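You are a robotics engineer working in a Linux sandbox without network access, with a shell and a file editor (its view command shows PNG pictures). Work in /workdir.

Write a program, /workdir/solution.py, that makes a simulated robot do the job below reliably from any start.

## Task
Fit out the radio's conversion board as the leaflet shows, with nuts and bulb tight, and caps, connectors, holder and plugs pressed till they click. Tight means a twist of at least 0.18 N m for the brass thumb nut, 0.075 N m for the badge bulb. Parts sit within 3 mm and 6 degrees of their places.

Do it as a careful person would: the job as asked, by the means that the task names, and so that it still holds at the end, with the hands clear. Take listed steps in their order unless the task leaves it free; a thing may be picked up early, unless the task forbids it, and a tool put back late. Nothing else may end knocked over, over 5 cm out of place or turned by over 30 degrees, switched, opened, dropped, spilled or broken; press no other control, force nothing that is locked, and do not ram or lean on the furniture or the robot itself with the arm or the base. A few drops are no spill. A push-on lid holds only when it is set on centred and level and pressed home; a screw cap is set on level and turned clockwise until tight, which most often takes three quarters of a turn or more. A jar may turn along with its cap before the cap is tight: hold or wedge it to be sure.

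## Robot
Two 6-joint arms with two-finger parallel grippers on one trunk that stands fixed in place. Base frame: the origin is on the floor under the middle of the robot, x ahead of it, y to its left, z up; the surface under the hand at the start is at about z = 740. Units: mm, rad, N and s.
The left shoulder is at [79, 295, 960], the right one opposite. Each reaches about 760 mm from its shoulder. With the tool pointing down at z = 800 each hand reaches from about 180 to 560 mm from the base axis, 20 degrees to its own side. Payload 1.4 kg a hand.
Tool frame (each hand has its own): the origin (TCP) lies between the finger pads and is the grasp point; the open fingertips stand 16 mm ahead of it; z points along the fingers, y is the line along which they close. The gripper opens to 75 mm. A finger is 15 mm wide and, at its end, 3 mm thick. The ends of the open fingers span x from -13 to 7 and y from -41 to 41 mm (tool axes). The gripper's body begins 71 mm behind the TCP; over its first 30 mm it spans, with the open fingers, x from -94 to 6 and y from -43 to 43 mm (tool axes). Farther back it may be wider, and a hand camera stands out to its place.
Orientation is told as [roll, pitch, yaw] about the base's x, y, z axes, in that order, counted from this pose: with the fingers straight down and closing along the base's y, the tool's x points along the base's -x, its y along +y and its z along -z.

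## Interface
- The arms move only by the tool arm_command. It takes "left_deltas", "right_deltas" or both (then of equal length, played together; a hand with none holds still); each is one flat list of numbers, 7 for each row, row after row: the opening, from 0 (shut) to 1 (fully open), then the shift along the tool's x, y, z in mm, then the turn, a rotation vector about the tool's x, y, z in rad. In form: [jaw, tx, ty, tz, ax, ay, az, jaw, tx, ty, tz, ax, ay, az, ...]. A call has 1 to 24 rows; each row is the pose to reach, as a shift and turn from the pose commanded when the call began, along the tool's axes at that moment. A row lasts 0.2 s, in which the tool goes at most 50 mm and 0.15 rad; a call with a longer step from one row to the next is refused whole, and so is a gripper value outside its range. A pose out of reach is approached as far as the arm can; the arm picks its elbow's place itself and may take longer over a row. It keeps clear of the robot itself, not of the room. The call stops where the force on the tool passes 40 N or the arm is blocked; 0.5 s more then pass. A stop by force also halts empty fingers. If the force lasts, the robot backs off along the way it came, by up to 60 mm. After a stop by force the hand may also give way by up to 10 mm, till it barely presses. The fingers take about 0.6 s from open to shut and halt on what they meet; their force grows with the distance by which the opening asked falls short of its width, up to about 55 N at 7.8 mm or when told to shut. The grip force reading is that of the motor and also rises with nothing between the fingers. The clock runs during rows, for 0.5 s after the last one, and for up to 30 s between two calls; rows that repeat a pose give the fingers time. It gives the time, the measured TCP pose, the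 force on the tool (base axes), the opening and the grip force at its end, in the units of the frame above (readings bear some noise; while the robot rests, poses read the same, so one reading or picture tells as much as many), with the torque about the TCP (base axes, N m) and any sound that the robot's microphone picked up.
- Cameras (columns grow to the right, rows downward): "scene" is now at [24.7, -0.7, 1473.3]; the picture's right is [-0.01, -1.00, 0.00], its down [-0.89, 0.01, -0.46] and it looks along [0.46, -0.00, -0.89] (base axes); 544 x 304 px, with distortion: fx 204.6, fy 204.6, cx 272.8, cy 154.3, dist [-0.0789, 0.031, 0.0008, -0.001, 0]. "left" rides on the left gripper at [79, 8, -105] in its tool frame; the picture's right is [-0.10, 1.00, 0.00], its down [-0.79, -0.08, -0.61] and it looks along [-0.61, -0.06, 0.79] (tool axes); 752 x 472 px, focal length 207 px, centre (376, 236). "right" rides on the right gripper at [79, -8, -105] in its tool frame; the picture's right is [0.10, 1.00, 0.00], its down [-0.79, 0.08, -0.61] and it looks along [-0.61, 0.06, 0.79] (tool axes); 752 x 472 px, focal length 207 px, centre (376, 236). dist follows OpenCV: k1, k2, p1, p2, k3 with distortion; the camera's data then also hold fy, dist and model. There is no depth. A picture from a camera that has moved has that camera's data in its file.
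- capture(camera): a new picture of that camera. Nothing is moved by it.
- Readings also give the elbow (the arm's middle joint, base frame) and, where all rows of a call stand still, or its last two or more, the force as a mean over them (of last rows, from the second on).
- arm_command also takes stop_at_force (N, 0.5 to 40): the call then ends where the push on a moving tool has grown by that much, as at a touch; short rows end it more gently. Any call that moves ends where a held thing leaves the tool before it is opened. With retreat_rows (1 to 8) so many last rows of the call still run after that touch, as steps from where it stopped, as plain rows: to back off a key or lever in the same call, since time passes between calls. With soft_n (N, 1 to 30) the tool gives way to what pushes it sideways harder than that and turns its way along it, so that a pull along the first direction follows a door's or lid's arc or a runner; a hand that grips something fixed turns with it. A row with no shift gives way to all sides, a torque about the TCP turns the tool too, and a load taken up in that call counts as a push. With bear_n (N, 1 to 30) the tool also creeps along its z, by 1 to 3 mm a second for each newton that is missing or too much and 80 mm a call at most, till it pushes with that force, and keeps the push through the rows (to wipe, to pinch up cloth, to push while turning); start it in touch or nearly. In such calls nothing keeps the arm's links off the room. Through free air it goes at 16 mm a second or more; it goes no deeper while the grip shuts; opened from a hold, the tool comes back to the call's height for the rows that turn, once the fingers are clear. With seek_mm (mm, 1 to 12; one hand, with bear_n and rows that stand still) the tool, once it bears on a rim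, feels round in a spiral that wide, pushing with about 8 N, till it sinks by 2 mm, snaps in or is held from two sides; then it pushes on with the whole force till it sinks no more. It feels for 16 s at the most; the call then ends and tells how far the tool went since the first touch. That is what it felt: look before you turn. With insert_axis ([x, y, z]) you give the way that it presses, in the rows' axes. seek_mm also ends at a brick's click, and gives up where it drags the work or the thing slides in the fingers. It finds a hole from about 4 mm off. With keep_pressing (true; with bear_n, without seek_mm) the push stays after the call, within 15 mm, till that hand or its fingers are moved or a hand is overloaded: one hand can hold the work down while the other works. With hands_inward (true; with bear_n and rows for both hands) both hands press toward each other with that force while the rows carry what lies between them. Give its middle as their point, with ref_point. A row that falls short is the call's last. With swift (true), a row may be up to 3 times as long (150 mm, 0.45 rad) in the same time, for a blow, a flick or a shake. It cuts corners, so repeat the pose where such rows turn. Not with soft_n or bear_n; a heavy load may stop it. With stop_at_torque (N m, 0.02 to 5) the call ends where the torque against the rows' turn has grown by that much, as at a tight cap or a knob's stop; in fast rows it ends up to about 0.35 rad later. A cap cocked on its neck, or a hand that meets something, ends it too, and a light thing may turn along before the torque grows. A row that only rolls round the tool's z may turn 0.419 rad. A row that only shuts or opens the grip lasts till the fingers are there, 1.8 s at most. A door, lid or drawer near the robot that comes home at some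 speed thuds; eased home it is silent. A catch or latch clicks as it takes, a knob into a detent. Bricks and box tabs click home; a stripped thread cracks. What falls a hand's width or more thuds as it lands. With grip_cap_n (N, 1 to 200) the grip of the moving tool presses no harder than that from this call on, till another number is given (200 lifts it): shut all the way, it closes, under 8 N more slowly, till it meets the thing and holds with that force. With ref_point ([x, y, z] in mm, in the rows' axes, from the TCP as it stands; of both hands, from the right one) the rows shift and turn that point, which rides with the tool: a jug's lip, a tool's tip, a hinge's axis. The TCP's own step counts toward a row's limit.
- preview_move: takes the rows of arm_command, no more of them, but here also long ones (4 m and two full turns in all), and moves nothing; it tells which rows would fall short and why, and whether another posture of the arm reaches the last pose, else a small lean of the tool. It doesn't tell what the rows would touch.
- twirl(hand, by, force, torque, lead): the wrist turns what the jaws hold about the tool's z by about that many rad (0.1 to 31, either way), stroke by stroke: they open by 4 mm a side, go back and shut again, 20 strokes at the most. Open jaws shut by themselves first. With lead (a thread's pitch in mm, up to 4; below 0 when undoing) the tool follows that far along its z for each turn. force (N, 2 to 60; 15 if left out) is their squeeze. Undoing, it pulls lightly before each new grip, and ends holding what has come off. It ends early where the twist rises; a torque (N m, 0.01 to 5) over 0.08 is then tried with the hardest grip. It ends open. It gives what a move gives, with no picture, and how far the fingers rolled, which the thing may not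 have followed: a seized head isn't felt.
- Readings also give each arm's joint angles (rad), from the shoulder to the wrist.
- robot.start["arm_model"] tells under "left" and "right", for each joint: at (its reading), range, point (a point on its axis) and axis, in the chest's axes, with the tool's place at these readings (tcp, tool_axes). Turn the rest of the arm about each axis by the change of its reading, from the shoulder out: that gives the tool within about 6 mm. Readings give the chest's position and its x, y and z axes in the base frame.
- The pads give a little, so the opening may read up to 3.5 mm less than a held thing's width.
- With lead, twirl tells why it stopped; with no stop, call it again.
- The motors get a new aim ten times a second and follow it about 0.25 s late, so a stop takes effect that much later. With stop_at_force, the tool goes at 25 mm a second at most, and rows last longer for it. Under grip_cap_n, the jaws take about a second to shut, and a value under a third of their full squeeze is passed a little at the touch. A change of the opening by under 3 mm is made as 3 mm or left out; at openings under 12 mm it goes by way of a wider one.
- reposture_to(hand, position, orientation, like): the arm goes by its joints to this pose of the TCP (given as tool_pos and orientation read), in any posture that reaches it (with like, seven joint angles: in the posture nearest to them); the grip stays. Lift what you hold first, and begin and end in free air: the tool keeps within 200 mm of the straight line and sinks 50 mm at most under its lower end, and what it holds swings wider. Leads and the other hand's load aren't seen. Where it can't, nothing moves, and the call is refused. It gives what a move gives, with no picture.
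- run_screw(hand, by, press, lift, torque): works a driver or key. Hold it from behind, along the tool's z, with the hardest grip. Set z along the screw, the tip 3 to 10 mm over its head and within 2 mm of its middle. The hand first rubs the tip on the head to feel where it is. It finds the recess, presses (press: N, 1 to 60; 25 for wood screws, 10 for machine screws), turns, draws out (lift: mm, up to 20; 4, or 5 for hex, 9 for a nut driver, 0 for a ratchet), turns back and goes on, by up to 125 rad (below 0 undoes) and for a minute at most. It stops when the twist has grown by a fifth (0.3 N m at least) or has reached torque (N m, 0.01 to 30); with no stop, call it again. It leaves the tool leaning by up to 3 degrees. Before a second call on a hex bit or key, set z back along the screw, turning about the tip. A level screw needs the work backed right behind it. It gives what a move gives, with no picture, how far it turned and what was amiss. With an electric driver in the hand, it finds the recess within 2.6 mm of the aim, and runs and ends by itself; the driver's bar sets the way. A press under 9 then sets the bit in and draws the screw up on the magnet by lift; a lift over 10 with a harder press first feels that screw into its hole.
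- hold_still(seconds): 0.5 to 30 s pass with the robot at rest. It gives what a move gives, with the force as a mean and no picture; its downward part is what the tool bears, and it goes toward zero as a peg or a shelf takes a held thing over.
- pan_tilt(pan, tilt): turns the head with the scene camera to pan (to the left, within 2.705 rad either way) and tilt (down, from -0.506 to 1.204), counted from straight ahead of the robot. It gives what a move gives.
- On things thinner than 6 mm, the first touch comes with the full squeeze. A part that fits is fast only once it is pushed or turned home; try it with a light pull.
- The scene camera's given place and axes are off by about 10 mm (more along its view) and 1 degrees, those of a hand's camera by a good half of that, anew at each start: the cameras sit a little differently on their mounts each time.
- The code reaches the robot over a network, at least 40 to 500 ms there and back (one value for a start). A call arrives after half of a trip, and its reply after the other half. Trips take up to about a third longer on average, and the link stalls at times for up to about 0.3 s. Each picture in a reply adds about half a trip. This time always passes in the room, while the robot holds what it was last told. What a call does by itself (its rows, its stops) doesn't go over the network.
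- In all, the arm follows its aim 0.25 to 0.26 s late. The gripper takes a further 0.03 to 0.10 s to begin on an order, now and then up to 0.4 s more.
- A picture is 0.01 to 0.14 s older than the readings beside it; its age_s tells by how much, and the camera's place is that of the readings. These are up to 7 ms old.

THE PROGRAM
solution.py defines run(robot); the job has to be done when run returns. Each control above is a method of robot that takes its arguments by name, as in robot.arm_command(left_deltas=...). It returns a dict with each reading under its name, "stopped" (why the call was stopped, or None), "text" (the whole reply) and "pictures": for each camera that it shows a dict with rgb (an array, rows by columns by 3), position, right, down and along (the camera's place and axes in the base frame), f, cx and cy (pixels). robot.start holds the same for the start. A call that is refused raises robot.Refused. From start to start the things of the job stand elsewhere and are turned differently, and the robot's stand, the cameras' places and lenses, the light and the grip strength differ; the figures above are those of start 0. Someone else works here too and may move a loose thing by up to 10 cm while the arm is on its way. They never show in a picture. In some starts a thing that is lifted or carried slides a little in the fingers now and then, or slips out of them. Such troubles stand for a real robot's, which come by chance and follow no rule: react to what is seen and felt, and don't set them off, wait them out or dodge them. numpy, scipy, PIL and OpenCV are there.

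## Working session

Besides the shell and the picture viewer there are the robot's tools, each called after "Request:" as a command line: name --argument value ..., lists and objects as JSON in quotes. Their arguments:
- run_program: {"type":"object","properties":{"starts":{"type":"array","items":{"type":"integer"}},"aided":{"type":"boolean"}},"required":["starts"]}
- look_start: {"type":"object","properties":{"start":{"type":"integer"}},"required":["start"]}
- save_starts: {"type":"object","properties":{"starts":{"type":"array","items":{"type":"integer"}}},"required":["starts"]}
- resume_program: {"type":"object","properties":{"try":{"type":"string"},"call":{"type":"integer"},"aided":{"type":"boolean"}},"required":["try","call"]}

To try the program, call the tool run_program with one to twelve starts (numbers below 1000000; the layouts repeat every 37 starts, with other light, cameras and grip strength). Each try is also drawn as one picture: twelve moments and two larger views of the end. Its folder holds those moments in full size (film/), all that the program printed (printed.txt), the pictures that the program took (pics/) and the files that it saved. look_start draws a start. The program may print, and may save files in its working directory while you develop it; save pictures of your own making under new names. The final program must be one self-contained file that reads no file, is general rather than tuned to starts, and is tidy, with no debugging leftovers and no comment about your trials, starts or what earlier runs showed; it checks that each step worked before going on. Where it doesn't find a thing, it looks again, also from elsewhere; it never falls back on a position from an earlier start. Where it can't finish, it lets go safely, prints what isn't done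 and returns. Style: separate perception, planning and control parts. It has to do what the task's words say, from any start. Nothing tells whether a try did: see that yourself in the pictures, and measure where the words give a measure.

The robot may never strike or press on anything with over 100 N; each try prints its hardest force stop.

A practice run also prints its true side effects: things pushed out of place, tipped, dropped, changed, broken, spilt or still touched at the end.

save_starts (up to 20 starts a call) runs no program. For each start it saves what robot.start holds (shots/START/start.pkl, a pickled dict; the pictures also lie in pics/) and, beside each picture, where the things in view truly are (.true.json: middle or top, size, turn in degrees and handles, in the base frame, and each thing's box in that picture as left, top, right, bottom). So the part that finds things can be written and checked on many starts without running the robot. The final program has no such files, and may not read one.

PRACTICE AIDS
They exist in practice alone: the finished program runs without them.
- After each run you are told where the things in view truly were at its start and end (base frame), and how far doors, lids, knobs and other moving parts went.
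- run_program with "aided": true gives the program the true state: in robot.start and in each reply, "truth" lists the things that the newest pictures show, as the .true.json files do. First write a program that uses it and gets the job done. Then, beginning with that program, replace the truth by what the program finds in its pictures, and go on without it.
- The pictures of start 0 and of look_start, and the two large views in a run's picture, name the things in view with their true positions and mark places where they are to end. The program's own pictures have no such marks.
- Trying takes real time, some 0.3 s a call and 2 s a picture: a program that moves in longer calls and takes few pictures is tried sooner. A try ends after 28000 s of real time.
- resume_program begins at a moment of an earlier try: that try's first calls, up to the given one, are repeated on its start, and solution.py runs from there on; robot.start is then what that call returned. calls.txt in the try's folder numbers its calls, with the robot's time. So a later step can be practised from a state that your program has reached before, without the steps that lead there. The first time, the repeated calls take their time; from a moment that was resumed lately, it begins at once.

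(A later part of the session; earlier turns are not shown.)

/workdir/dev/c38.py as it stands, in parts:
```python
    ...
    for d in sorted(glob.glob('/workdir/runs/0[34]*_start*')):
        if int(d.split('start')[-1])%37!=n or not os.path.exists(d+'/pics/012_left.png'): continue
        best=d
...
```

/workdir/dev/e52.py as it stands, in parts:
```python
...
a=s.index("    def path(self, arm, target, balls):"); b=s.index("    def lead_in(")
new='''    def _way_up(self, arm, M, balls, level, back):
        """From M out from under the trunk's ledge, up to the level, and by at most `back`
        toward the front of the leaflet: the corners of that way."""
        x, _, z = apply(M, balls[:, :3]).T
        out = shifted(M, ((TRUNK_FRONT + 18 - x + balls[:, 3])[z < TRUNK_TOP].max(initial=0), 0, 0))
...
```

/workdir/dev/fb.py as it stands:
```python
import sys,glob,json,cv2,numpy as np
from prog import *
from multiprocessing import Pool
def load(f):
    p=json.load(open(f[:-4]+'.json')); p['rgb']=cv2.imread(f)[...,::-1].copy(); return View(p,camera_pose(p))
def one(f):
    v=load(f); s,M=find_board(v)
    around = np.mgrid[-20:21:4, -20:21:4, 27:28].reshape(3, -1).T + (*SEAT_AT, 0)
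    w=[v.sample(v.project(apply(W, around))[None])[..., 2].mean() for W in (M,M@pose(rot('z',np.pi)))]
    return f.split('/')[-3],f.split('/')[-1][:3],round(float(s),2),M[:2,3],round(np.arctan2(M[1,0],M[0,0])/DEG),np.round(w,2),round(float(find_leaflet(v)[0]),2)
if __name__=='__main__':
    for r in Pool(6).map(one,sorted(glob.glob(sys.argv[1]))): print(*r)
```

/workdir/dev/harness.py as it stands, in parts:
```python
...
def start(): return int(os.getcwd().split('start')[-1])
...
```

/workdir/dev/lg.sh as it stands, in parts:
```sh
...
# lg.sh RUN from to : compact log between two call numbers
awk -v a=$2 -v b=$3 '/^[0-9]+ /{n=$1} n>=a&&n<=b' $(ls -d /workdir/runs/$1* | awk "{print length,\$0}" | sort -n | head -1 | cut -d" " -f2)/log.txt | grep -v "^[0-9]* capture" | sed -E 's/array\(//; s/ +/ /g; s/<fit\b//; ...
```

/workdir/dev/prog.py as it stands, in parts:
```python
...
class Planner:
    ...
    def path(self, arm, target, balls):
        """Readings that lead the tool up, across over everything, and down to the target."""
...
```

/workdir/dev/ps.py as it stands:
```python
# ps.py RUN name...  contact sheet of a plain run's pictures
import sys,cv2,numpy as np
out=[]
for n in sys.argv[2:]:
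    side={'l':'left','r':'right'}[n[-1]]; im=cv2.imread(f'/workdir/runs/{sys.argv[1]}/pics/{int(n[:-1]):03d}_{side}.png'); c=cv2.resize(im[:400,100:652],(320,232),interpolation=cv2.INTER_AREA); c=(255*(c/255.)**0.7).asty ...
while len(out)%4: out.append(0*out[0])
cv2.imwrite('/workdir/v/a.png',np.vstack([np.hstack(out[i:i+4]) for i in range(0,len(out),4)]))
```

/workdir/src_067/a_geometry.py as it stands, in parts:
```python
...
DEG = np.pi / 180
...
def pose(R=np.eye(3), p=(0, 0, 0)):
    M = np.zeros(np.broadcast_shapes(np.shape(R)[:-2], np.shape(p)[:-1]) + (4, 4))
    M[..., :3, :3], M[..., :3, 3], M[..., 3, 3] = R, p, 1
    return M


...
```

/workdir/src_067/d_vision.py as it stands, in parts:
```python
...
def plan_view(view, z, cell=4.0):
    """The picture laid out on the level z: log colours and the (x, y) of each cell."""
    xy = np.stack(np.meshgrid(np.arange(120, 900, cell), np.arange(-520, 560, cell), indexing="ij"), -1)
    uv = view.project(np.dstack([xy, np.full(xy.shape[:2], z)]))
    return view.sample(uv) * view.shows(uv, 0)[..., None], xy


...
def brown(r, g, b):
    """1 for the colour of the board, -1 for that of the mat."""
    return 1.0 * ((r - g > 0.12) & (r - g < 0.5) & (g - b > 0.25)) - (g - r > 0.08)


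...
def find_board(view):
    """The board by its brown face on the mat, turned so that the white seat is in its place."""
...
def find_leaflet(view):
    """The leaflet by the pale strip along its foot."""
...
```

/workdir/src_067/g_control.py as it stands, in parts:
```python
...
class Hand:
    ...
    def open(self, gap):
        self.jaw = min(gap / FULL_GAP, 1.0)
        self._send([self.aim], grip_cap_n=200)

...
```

View /workdir/v/a.png

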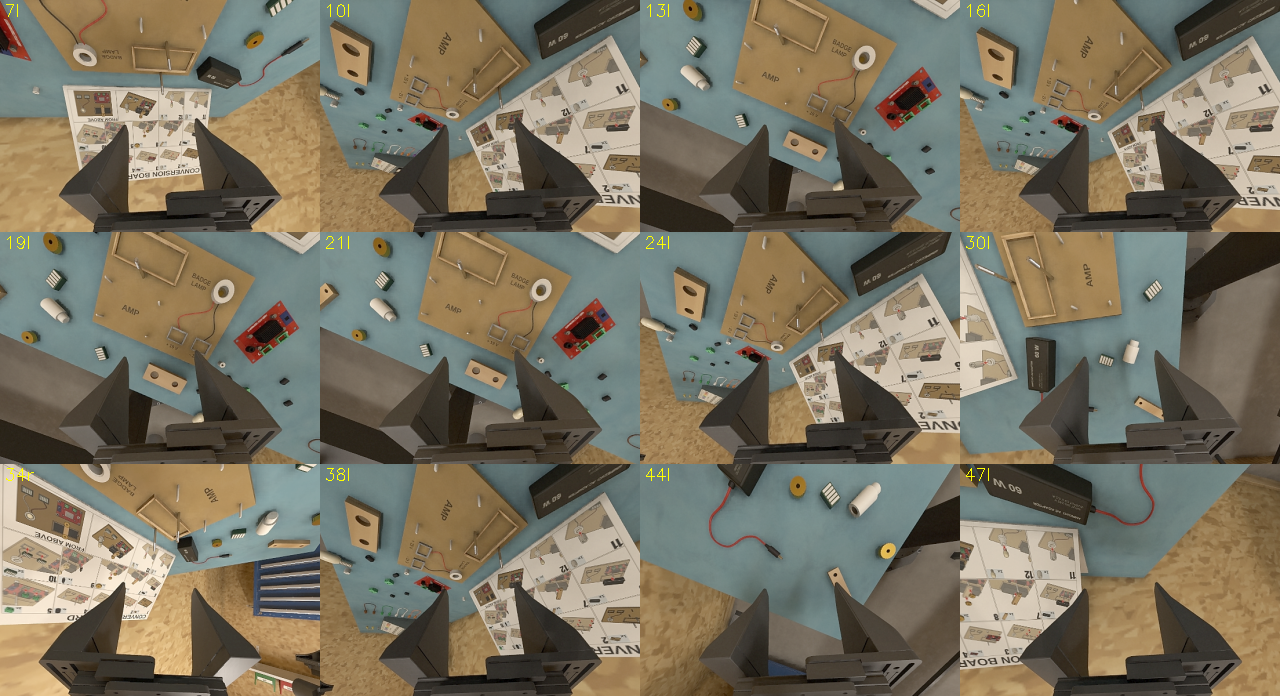

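```bash
cd /workdir/dev && cat > fb2.py <<'EOF'
from fb import *
out=[]
for r in sys.argv[1:]:
    v=load(f'../runs/{r}/pics/005_scene.png'); plan,xy=plan_view(v,755.)
    e=brown(*np.moveaxis(plan,-1,0)); im=(np.exp(plan)-20).clip(0,255).astype('u1')[::-1,::-1,::-1]
    ev=cv2.cvtColor(((e[::-1,::-1]+1)*127).astype('u1'),cv2.COLOR_GRAY2BGR)
    out.append(cv2.resize(np.hstack([im,ev]),None,fx=2,fy=2,interpolation=0)[40:300])
cv2.imwrite('../v/a.png',np.vstack(out))
EOF
python fb2.py 067_start316 067_start310; ls ../runs/*/pics/005_scene.png | wc -l; ls ../shots | wc -l
```

```text
47
32
```

View /workdir/v/a.png

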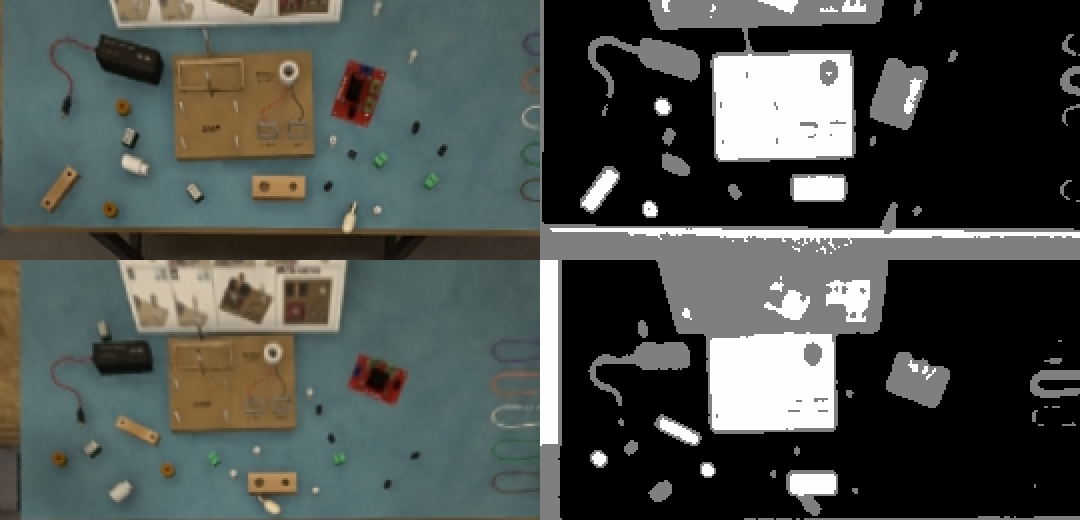

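```bash
cd /workdir/dev && ls ../runs/067_start316/ && cat > fb3.py <<'EOF'
from fb import *
import re,os
TR={0:(0,0)}
def one(f):
    v=load(f); c=v.camera; res=[]
    for a in range(-80,81,20):
        v.camera=c@pose(p=(0,0,a)); s,M=find_board(v); res.append((s,a,M))
    s,a,M=max(res,key=lambda r:r[0]); s0,_,M0=res[4]; v.camera=c@pose(p=(0,0,a)); ls,L=find_leaflet(v); v.camera=c; ls0,L0=find_leaflet(v)
    return f.split('/')[-3],int(f.split('/')[-3].split('start')[1])%37,round(float(s0),2),M0[:2,3],'->',a,round(float(s),2),M[:2,3],round(np.arctan2(M[1,0],M[0,0])/DEG),'leaflet',round(float(ls0),2),round(float(ls),2),(L0-M0)[:2,3],(L-M)[:2,3]
if __name__=='__main__':
    for r in sorted(Pool(2).map(one,sorted(glob.glob(sys.argv[1]))),key=lambda r:r[1]): print(*r)
EOF
time python fb3.py '../runs/06[4-7]*/pics/005_scene.png'
```

```text
calls.txt
film
film.png
pics
printed.txt
solution.py
064_start296 0 0.9 [456.  80.] -> 20 0.9 [456.  80.] -90 leaflet 0.83 0.81 [164. -28.] [164. -28.]
064_start297 1 0.89 [556.  44.] -> 0 0.89 [556.  44.] -87 leaflet 0.79 0.79 [160. -12.] [160. -12.]
066_start1 1 0.82 [580.  40.] -> 40 0.86 [576.  36.] -87 leaflet 0.81 0.8 [164. -16.] [156.  -8.]
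064_start298 2 0.83 [504.  92.] -> 20 0.86 [504.  92.] -90 leaflet 0.73 0.73 [188.  36.] [184.  32.]
064_start299 3 0.86 [528.  28.] -> 20 0.89 [528.  28.] 93 leaflet 0.84 0.82 [184. -24.] [180. -24.]
066_start3 3 0.88 [504.  56.] -> 20 0.89 [504.  56.] 93 leaflet 0.82 0.79 [176. -20.] [172. -24.]
066_start40 3 0.85 [536.  40.] -> 20 0.87 [536.  40.] 93 leaflet 0.87 0.86 [188. -20.] [184. -20.]
066_start77 3 0.87 [508.  44.] -> 20 0.88 [508.  44.] 90 leaflet 0.79 0.78 [176. -24.] [172. -28.]
064_start300 4 0.87 [544. 124.] -> 20 0.88 [544. 120.] -90 leaflet 0.79 0.79 [188.  48.] [184.  48.]
064_start301 5 0.9 [464. -24.] -> 0 0.9 [464. -24.] -90 leaflet 0.79 0.79 [172.   8.] [172.   8.]
066_start5 5 0.84 [456.  -8.] -> 20 0.9 [456.  -8.] -90 leaflet 0.78 0.79 [172.  12.] [168.  12.]
064_start302 6 0.88 [532. 144.] -> 20 0.88 [532. 140.] -87 leaflet 0.83 0.81 [156. -16.] [152. -16.]
064_start303 7 0.85 [496.  40.] -> 20 0.86 [500.  40.] -90 leaflet 0.71 0.71 [192.  60.] [184.  56.]
064_start304 8 0.85 [540.  40.] -> 20 0.89 [540.  40.] -93 leaflet 0.79 0.79 [156.   4.] [152.   4.]
066_start8 8 0.88 [528.  44.] -> 20 0.89 [528.  44.] -93 leaflet 0.78 0.76 [152.   0.] [148.  -4.]
064_start305 9 0.77 [528.  24.] -> 40 0.87 [528.  20.] -90 leaflet 0.81 0.82 [176.  40.] [168.  36.]
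064_start306 10 0.86 [524.  44.] -> 20 0.87 [524.  44.] -90 leaflet 0.81 0.79 [168.   0.] [164.   0.]
067_start307 11 0.88 [504. 116.] -> 20 0.89 [504. 112.] -90 leaflet 0.76 0.74 [172.  20.] [168.  16.]
066_start12 12 0.9 [364. -36.] -> 20 0.92 [368. -32.] -90 leaflet 0.84 0.83 [172.  20.] [168.  16.]
067_start308 12 0.89 [368. -16.] -> 0 0.89 [368. -16.] -90 leaflet 0.86 0.86 [172.  20.] [172.  20.]
067_start309 13 0.84 [496. -20.] -> 40 0.88 [500. -20.] -90 leaflet 0.77 0.75 [144.  -8.] [132.   0.]
067_start310 14 0.76 [572.  92.] -> 0 0.76 [572.  92.] -87 leaflet 0.57 0.57 [112.  -8.] [112.  -8.]
064_start311 15 0.83 [572. -24.] -> 40 0.87 [572. -24.] -87 leaflet 0.87 0.85 [176.  40.] [164.  40.]
067_start312 16 0.8 [540. -68.] -> 60 0.87 [536. -60.] -90 leaflet 0.76 0.7 [172.  64.] [164.  48.]
067_start313 17 0.82 [588. 132.] -> 40 0.89 [584. 128.] -90 leaflet 0.84 0.83 [168. -32.] [160. -32.]
067_start314 18 0.89 [ 476. -128.] -> 0 0.89 [ 476. -128.] -93 leaflet 0.82 0.82 [148.   8.] [148.   8.]
067_start315 19 0.85 [520.  56.] -> 20 0.89 [520.  56.] -90 leaflet 0.75 0.74 [172.   0.] [168.   0.]
066_start20 20 0.88 [556.  40.] -> 20 0.88 [556.  40.] -87 leaflet 0.81 0.78 [156.  24.] [152.  20.]
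067_start316 20 0.58 [612. 116.] -> 80 0.88 [596.  64.] -87 leaflet 0.76 0.79 [168. -28.] [160.  32.]
067_start317 21 0.83 [564.  96.] -> 40 0.88 [560.  96.] -96 leaflet 0.82 0.79 [164. -12.] [160. -16.]
067_start318 22 0.84 [528. 136.] -> 40 0.88 [528. 128.] -90 leaflet 0.79 0.77 [160. -32.] [152. -36.]
067_start319 23 0.81 [556.  40.] -> 40 0.87 [556.  36.] -90 leaflet 0.73 0.73 [180.   0.] [168.   4.]
real	0m14.155s
user	0m27.662s
sys	0m0.163s
```

```bash
cd /workdir; ls runs/067_start314/pics | grep png | sort -n | tr '\n' ' ' | sed 's/_left.png/l/g; s/_right.png/r/g' | cut -c700-
```

```text
68l 472r 475r 481r 483r 485r 487r 495r 497r 501l 504l 507l 509l 514l 518r 521r 528r 531r 536r 538r 540r 543r 546r 548r 550r 552r 562r 566l 569l 572l 575l 581l 583l 586l 591l 594l 599l 601l 603l 606l 611l 616l 618l 620l 626l 629l 632r 635r 636r 638r 641l 643l 647r 650r 654r 656r 658r 660r 664r 667r 670l 673r 676r 679r 681r 683r 685r 689r 692r 694r 696r 718r 738r 759r 773l 776r 779r 782r 784r 786r 788r 792r 795r 797r 799r 819r 839r 860r 879r 893r 895r 915r 932r 934r 949l 952l 955l 958l 961l 966l 968l 970l 972l 975l 983l 985l 987l 989l 1000l 1003l 1006r 1010r 1012r 1029r 1031r 1049r 1052r 1055l 1060r 1063l 1065l 1067l 1070r 1072r 1076l 1078l 1080l 1083l 1086r 1089l 1092r 1094r 1096r 1098r 1100r 1102r 1106l 1109r 1111r 1113r 1118r 1120r 1124l 1127l 1130r 1132r 1135l 1137l 1139l 1141l 1144r 1147l 1150r 1152r 1154r 1156r 1159r 1163r 1166l 1168l 1170l 1173r 1176r 1179l 1181l 1183l 1185l 1188r 1191l 1194r 1196r 1198r 1200r 1205l 1207l 1209l 1211l 1214r 1216r 1220l 1222l 1224l 1226l 1230r 1233l 1236r 1238r 1240r 1242r 1246r 1249l 1251l 1253l 1256r 1258r 1262l 1264l 1266l 1268l 1271r 1274l 1277r 1280r 1282r 1284r 1289l 1291l 1293l 1295l 1298r 1300r 1303l 1307r 1311l 1313l 1316r 1319l 1322r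 1324r 1326r 1328r 
```

View /workdir/runs/067_start314/film.png

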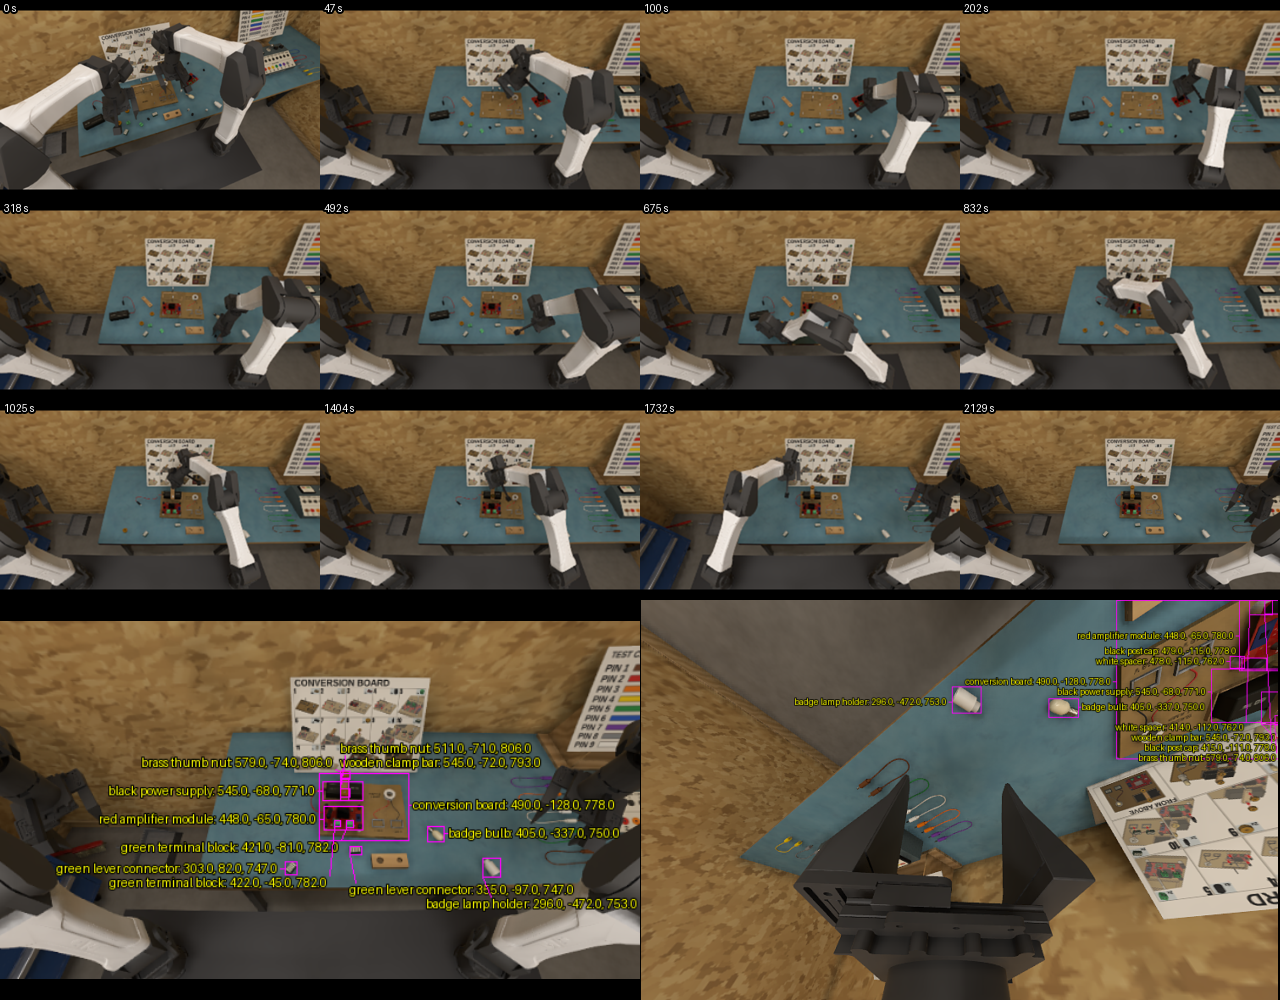

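```bash
cd /workdir/dev; python ps.py 067_start314 949l 955l 958l 961l 968l 975l 983l 985l 987l 989l 1000l 1003l 1006r 1010r 1012r 1029r 1031r 1049r 1052r 1055l; cat pc.py
```

```text
# pc.py RUN name,u,v,w ...  crops of a plain run's pictures
import sys,cv2,numpy as np
out=[]
for a in sys.argv[2:]:
    n,*r=a.split(','); u,v,w=map(float,r) if r else (376,200,400)
    side={'l':'left','r':'right'}[n[-1]]; im=cv2.imread(f'/workdir/runs/{sys.argv[1]}/pics/{int(n[:-1]):03d}_{side}.png')
    s=420/w; c=cv2.warpAffine(im,np.array([[s,0,210-s*u],[0,s,160-s*v]]),(420,320),flags=cv2.INTER_CUBIC)
    c=(255*(c/255.)**0.6).astype('u1'); cv2.putText(c,n,(4,16),0,.55,(0,255,255),1); out.append(c)
while len(out)%3: out.append(0*out[0])
cv2.imwrite('/workdir/v/a.png',np.vstack([np.hstack(out[i:i+3]) for i in range(0,len(out),3)]))
```

View /workdir/v/a.png

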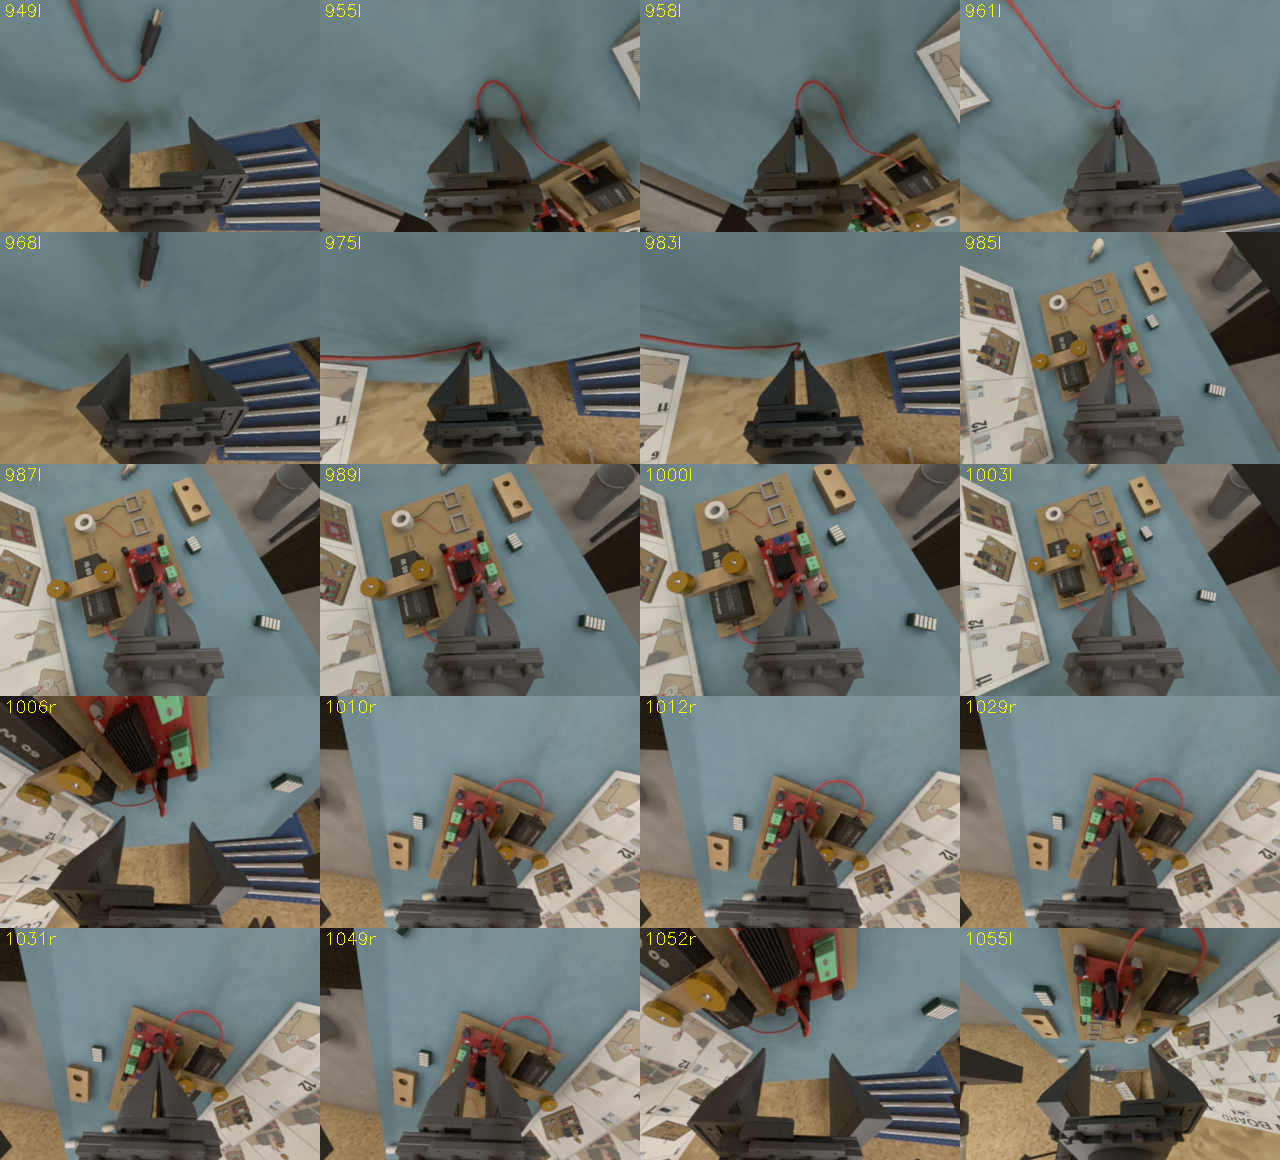

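```bash
cd /workdir/dev; python pc.py 067_start314 1006r,380,130,200 1052r,380,130,200 1055l,360,110,200 989l,376,220,120 1000l,376,220,120 1003l,376,200,120 1060r 1063l 1065l; cd ..; python - <<'EOF'
import glob,re
pics=sorted((int(f.split('/')[-1].split('_')[0]),f.split('_')[-1][0]) for f in glob.glob('runs/067_start314/pics/*.png')); pics=[p for p in pics if p[0]]
caps=[int(l.split()[0]) for l in open('runs/067_start314/calls.txt') if 'capture' in l]
print(len(pics),len(caps)); print([(p[0],c) for p,c in zip(pics,caps) if 980<p[0]<1075])
EOF
```

```text
354 354
[(983, 919), (985, 921), (987, 923), (989, 925), (1000, 936), (1003, 939), (1006, 942), (1010, 946), (1012, 948), (1029, 965), (1031, 967), (1049, 984), (1052, 987), (1055, 990), (1060, 995), (1063, 998), (1065, 1000), (1067, 1002), (1070, 1005), (1072, 1007)]
```

View /workdir/v/a.png

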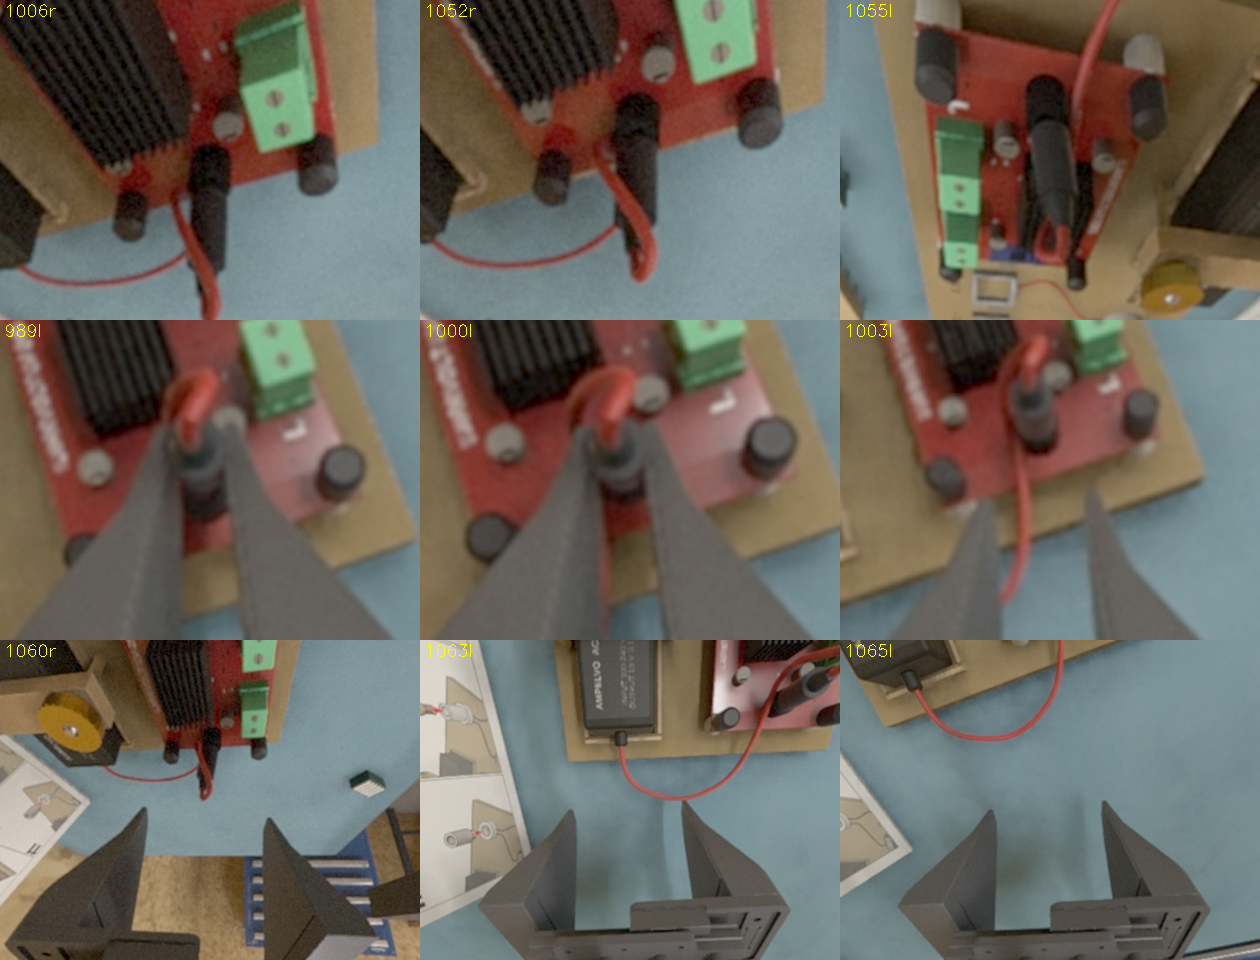

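```bash
cd /workdir && cat > solution.py <<'EOF'
import sys; sys.path.insert(0,'/workdir/dev')
import prog
def run(robot):
    print(robot.start['text'][-300:])
    for cam in ('left','right'):
        r=robot.capture(camera=cam); T=r['truth']; T=T if isinstance(T,list) else T.get('things',[])
        print([t for t in T if 'supply plug' in t['name'] or 'amplifier' in t['name']])
EOF
sed -n 919,992p runs/067_start314/calls.txt | awk '{printf "%s:%s%s ", $1, $2, substr($4,1,1)}'
```

```text
919:1483.4c 920:1487.6a 921:1487.7c 922:1489.4a 923:1489.5c 924:1491.0a 925:1491.1c 926:1492.8a 927:1494.2a 928:1495.4a 929:1496.8a 930:1498.1a 931:1499.5a 932:1500.9a 933:1502.3a 934:1503.7a 935:1505.8a 936:1506.0c 937:1507.2a 938:1509.2a 939:1509.3c 940:1513.1a 941:1517.1a 942:1517.2c 943:1522.3a 944:1527.7a 945:1528.8a 946:1528.8c 947:1529.7a 948:1529.8c 949:1531.2a 950:1532.6a 951:1534.0a 952:1535.2a 953:1536.6a 954:1538.0a 955:1539.4a 956:1540.8a 957:1542.2a 958:1543.6a 959:1544.9a 960:1546.5a 961:1547.9a 962:1549.0a 963:1549.9a 964:1550.9a 965:1551.0c 966:1551.9a 967:1552.0c 968:1553.4a 969:1554.8a 970:1556.0a 971:1557.4a 972:1558.8a 973:1560.2a 974:1561.5a 975:1562.9a 976:1564.3a 977:1565.7a 978:1567.1a 979:1568.5a 980:1569.9a 981:1571.1a 982:1572.1a 983:1573.3a 984:1573.3c 985:1576.5a 986:1579.3a 987:1579.4c 988:1583.6a 989:1588.0a 990:1588.1c 991:1589.0a 992:1589.8a 
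```

Request:
resume_program --try "067_start314" --call 941 --aided true

```text
start 314: the program ran to its end; ended at 1517 s after 2 calls; force stops 0; side effects: none; picture: runs/068_start314/film.png
truly, at the start (base frame, mm): conversion board middle [490.0, -130.0, 778.0], turned -93.0 degrees; red amplifier module middle [528.0, -392.0, 751.0], turned -68.0 degrees; white spacer middle [285.0, -392.0, 747.0], turned 144.0 degrees; white spacer middle [320.0, -291.0, 747.0], turned -96.0 degrees; white spacer middle [458.0, -303.0, 747.0], turned 27.0 degrees; white spacer middle [617.0, -126.0, 747.0], turned -133.0 degrees; black power supply middle [413.0, 237.0, 756.0], turned 102.0 degrees; wooden clamp bar middle [514.0, 85.0, 746.0], turned 131.0 degrees; black post cap middle [339.0, -54.0, 746.0], turned 31.0 degrees; black post cap middle [575.0, -524.0, 746.0], turned 167.0 degrees; black post cap middle [286.0, -302.0, 746.0], turned -40.0 degrees; green terminal block middle [352.0, 60.0, 746.0], turned 19.0 degrees; green terminal block middle [320.0, -7.0, 746.0], turned -60.0 degrees; brass thumb nut middle [364.0, 107.0, 747.0], turned -103.0 degrees; brass thumb nut middle [425.0, 50.0, 747.0], turned -27.0 degrees; green lever connector middle [355.0, -97.0, 747.0], turned -85.0 degrees
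truly, at the end (base frame, mm): conversion board middle [490.0, -128.0, 778.0], turned -93.0 degrees; red amplifier module middle [449.0, -64.0, 780.0], turned -93.0 degrees; black power supply middle [545.0, -68.0, 771.0], turned -93.0 degrees; wooden clamp bar middle [545.0, -72.0, 793.0], turned -93.0 degrees; black post cap middle [483.0, -17.0, 778.0], turned -50.0 degrees; black post cap middle [419.0, -14.0, 778.0], turned -79.0 degrees; green terminal block middle [421.0, -80.0, 782.0], turned 88.0 degrees; green terminal block middle [422.0, -44.0, 782.0], turned -93.0 degrees; brass thumb nut middle [579.0, -74.0, 806.0], turned -138.0 degrees; brass thumb nut middle [511.0, -71.0, 806.0], turned 4.0 degrees; green lever connector middle [355.0, -97.0, 747.0], turned -85.0 degrees; green lever connector middle [303.0, 82.0, 747.0], turned 143.0 degrees; supply plug middle [451.0, -19.0, 797.0], turned 152.0 degrees; red supply cord middle [486.0, 0.0, 782.0]; lamp stand middle [320.0, -190.0, 748.0], turned -90.0 degrees; board leaflet middle [739.0, -120.0, 873.0], turned -90.0 degrees

right_joint angles: [0.576, 0.693, 0.0, 1.499, 0.49, 1.312, -0.407]
right_elbow: [217.7, -197.0, 1163.0]
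right joints allow a turn about the tool's z of: [2.443, -1.571]
chest position: [-0.1, 0.1, 960.0]
chest axes: [[1.0, 0.0, 0.0], [0.0, 1.0, 0.0], [0.0, 0.0, 1.0]]
head pan, tilt: [0.002, 1.002]
[{'name': 'red amplifier module', 'centre': [449.0, -64.0, 780.0], 'size': [110.0, 76.0, 23.0], 'yaw': -93.0, 'tilt': 0, 'foot_top_z': [769.0, 792.0]}]
[{'name': 'red amplifier module', 'centre': [449.0, -64.0, 780.0], 'size': [110.0, 76.0, 23.0], 'yaw': -93.0, 'tilt': 0, 'foot_top_z': [769.0, 792.0]}, {'name': 'supply plug', 'centre': [451.0, -19.0, 797.0], 'size': [12.0, 12.0, 42.0], 'yaw': 152.0, 'tilt': 8, 'foot_top_z': [776.0, 819.0]}]
```

```bash
cd /workdir && cp solution_067.py solution.py; grep -h "fit 15 plug" runs/*/sum.txt | wc -l; grep "fit 15 plug" runs/*/sum.txt | grep -E "poke| m" | cut -c6-200; for d in runs/06[0-3]_* runs/05[5-9]_*; do [ -f $d/log.txt ] && awk '/^STEP/{p=($0~/fit 15/)} p&&/ press</{n++; last=$0} END{if(n)print FILENAME,n,last}' $d/log.txt; done | sed -E 's/\/log.txt//; s/press<[a-z_<]*//; s/ +/ /g' | cut -c6-170
```

```text
98
023_start0/sum.txt:fit 15 plug 870 [872: the plug is not where it was] s m m m m m m m m m m m m [949: the plug does not go in] l m m m m m m m m m m m m [1033: the plug does not go in] l m m m m
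030_start0/sum.txt:fit 15 plug 829 [831: the plug is not where it was] s m m m ~ m
030_start4/sum.txt:fit 15 plug 1009 [1011: the plug is not where it was] m
033_start17/sum.txt:fit 15 plug 1196 l l [1253: move stopped: stopped in row 4 (left hand): the arm was blocked; the c] l
039_start164/sum.txt:fit 15 plug 851 [853: the plug is not where it was] r r r r r r r r [911: no plug is to be found] r s H [923: the plug is not where it was] r s H ~ l ~ m
058_start276/sum.txt:fit 15 plug 878 l l m m [983: move stopped: stopped in row 4 (left hand): the arm was blocked; the c] ~ l
060_start260 6 1004 1883s l 7 [527. 144.7 798.5] F [ 6.4 2. -0.9] M [-0.05 0.02 -0.03] gap 10.3 56.6
060_start262 5 808 1252s r 6 [561.8 -56.6 799.7] F [ 8.1 0.4 -0.4] M [-0.14 -0.04 0. ] gap 10.9 51.0
060_start272 5 795 1424s l 6 [450.8 91. 806. ] F [-0.5 -0.1 -0.5] M [-0.1 -0.07 -0.01] gap 9.8 51.1
060_start274 4 1135 2318s l 5 [516.7 73.6 801.6] F [-3. -0.4 0.7] M [-0.09 0. 0.01] gap 10.5 53.1
060_start286 6 911 1515s l 6 [344. 206.6 795.2] F [-2.2 -1.5 3. ] M [-0.01 -0.06 0.01] gap 10.9 57.1
060_start287 5 884 1383s l 6 [419.3 161.1 808. ] F [0.3 1.4 0.6] M [-0.06 -0.01 0.01] gap 10.1 55.0
060_start288 4 1014 1584s l 5 [516.1 110.1 805.1] F [-2.9 -0.5 0.9] M [-0.03 -0.02 -0.02] gap 11.0 55.2
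060_start289 5 937 1574s l 6 [517.6 116. 804.8] F [ 5.2 1.6 -0.7] M [0.11 0.03 0.01] gap 10.4 58.0
060_start290 4 1089 1764s l 5 [499.3 145. 803.9] F [6.4 0.6 0.2] M [0. 0.01 0.01] gap 10.4 56.5
060_start291 6 930 1538s l 7 [477.9 217.5 802.8] F [-1.4 0.1 0.9] M [-0.08 -0.05 0.01] gap 11.0 57.9
060_start293 6 935 1531s l 7 [426.9 202.3 804.9] F [ 0.5 0.7 -1.1] M [0.02 0. 0. ] gap 10.4 54.1
060_start295 6 1065 1739s l 7 [517.4 263.8 797.3] F [1. 0.7 2.7] M [0.13 0.06 0. ] gap 10.5 55.4
058_start273 5 919 1515s l 6 [528.2 206.3 805. ] F [ 1.3 -0.2 -0.1] M [ 0.05 -0.01 0.02] gap 10.3 58.8
058_start275 5 1114 1673s l 5 [475.6 38.5 806.8] F [ 6.1 -0.7 0.5] M [0.07 0.02 0.02] gap 10.2 51.8
058_start276 30 1020 1649s l 7 [549.1 262.2 803.7] F [3.5 1.6 0.8] M [ 0.1 0.03 -0.02] gap 10.4 52.9 stops so far: 1
058_start277 5 909 1592s l 6 [455.3 -17.1 796.2] F [3.3 0. 0.6] M [ 0.09 -0.03 -0.01] gap 10.3 54.9
058_start278 6 966 1806s l 7 [480.7 201.7 810.1] F [4.7 1.1 0.5] M [ 0.02 0.04 -0.04] gap 10.6 56.0
058_start279 4 909 1530s l 5 [520. 191.9 804.1] F [-0.6 -0.5 0.5] M [-0.02 -0.02 -0.01] gap 10.4 49.7
058_start280 5 1038 2028s l 6 [515.8 236.2 805.9] F [-5.3 -1.5 1.3] M [ 0.01 -0.06 0.02] gap 10.4 58.2
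058_start281 5 904 1596s l 6 [477.1 241.8 794.7] F [-1.5 -1.7 0.7] M [-0.05 -0.06 0. ] gap 11.0 55.6
058_start282 6 1145 2124s l 7 [482.7 144.3 800.1] F [-0.6 -0.1 -0.9] M [-0.06 -0.05 -0.02] gap 10.4 53.6
058_start283 4 977 1586s l 5 [479.6 51.2 799.6] F [ 2.8 0. -0.6] M [-0.03 -0.03 -0.01] gap 10.3 58.1
058_start284 4 981 1714s l 5 [532. 195. 797.6] F [-1.4 -1.3 0. ] M [-0.07 -0.03 0. ] gap 10.2 55.2
058_start285 4 850 1350s l 5 [434.9 97.5 809.9] F [ 5.1 -0.1 -1.8] M [ 0.09 0.04 -0.01] gap 10.4 57.7
```

View /workdir/runs/067_start312/film.png

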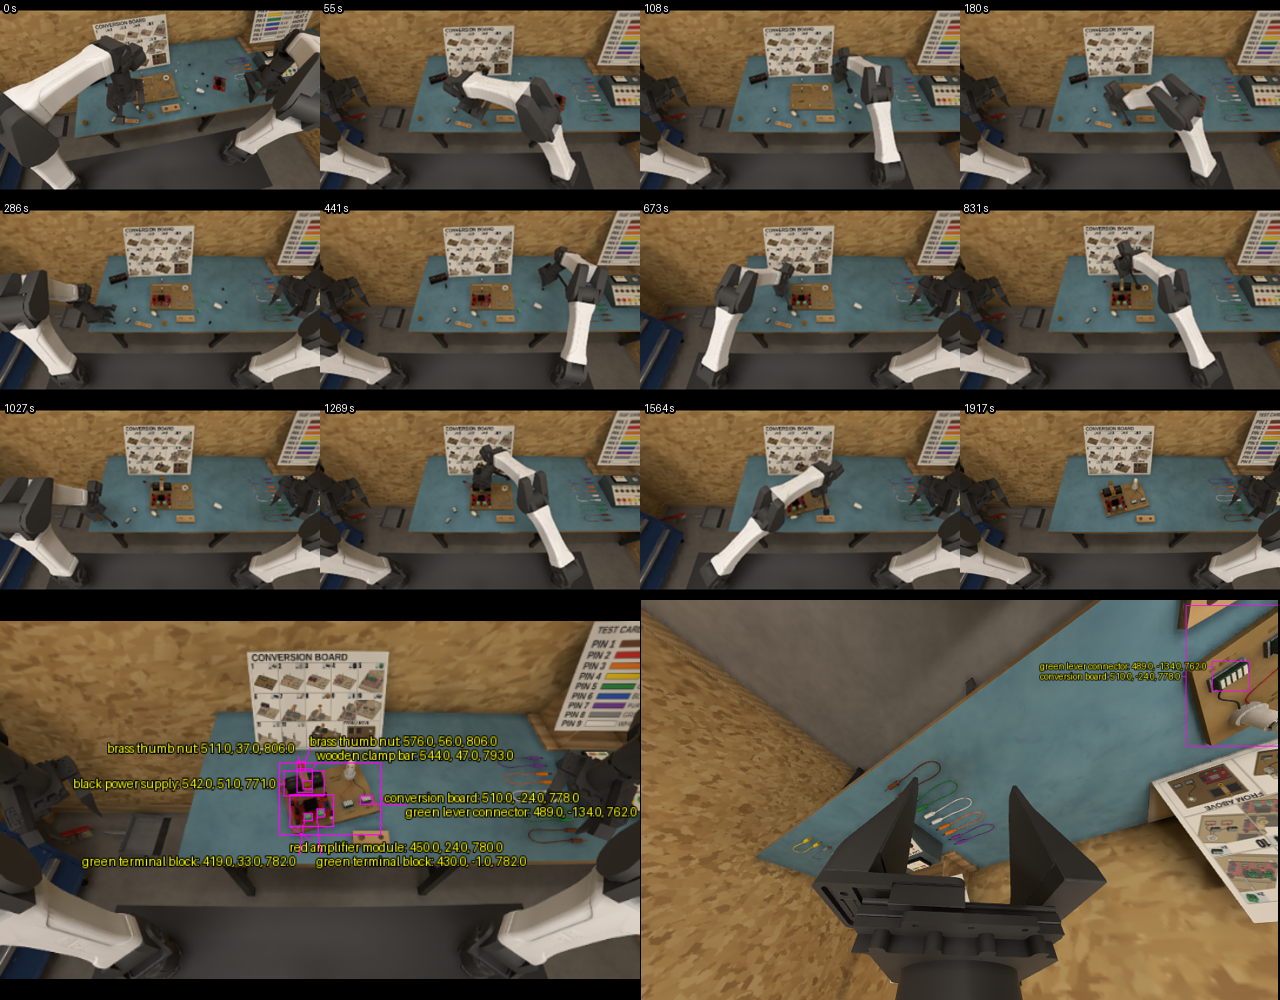

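```bash
cd /workdir; python - <<'EOF'
import glob,re,os
pics=sorted((int(f.split('/')[-1].split('_')[0]),f.split('_')[-1][0]) for f in glob.glob('runs/067_start312/pics/*.png')); pics=[p for p in pics if p[0]]
caps=[(int(l.split()[0]),float(l.split()[1])) for l in open('runs/067_start312/calls.txt') if 'capture' in l]
sel=[(f'{p[0]}{p[1]}',int(c[1])) for p,c in zip(pics,caps) if 1269<c[1]<1570 and p[1]!='s']; print(sel)
os.system('cd dev; python ps.py 067_start312 '+' '.join(s[0] for s in sel[-24:]))
EOF
```

```text
[('864r', 1313), ('883r', 1356), ('896r', 1377), ('898r', 1379), ('918r', 1419), ('939r', 1462), ('941r', 1463), ('955l', 1485), ('957l', 1488), ('960l', 1491), ('964l', 1495), ('966l', 1499), ('971l', 1505), ('973l', 1508), ('975l', 1510), ('978l', 1513), ('981l', 1516), ('983l', 1520), ('985l', 1522), ('987l', 1524), ('989l', 1526), ('1002l', 1545), ('1005l', 1552), ('1008l', 1555), ('1012l', 1559), ('1015l', 1563), ('1017l', 1565), ('1019l', 1567)]
```

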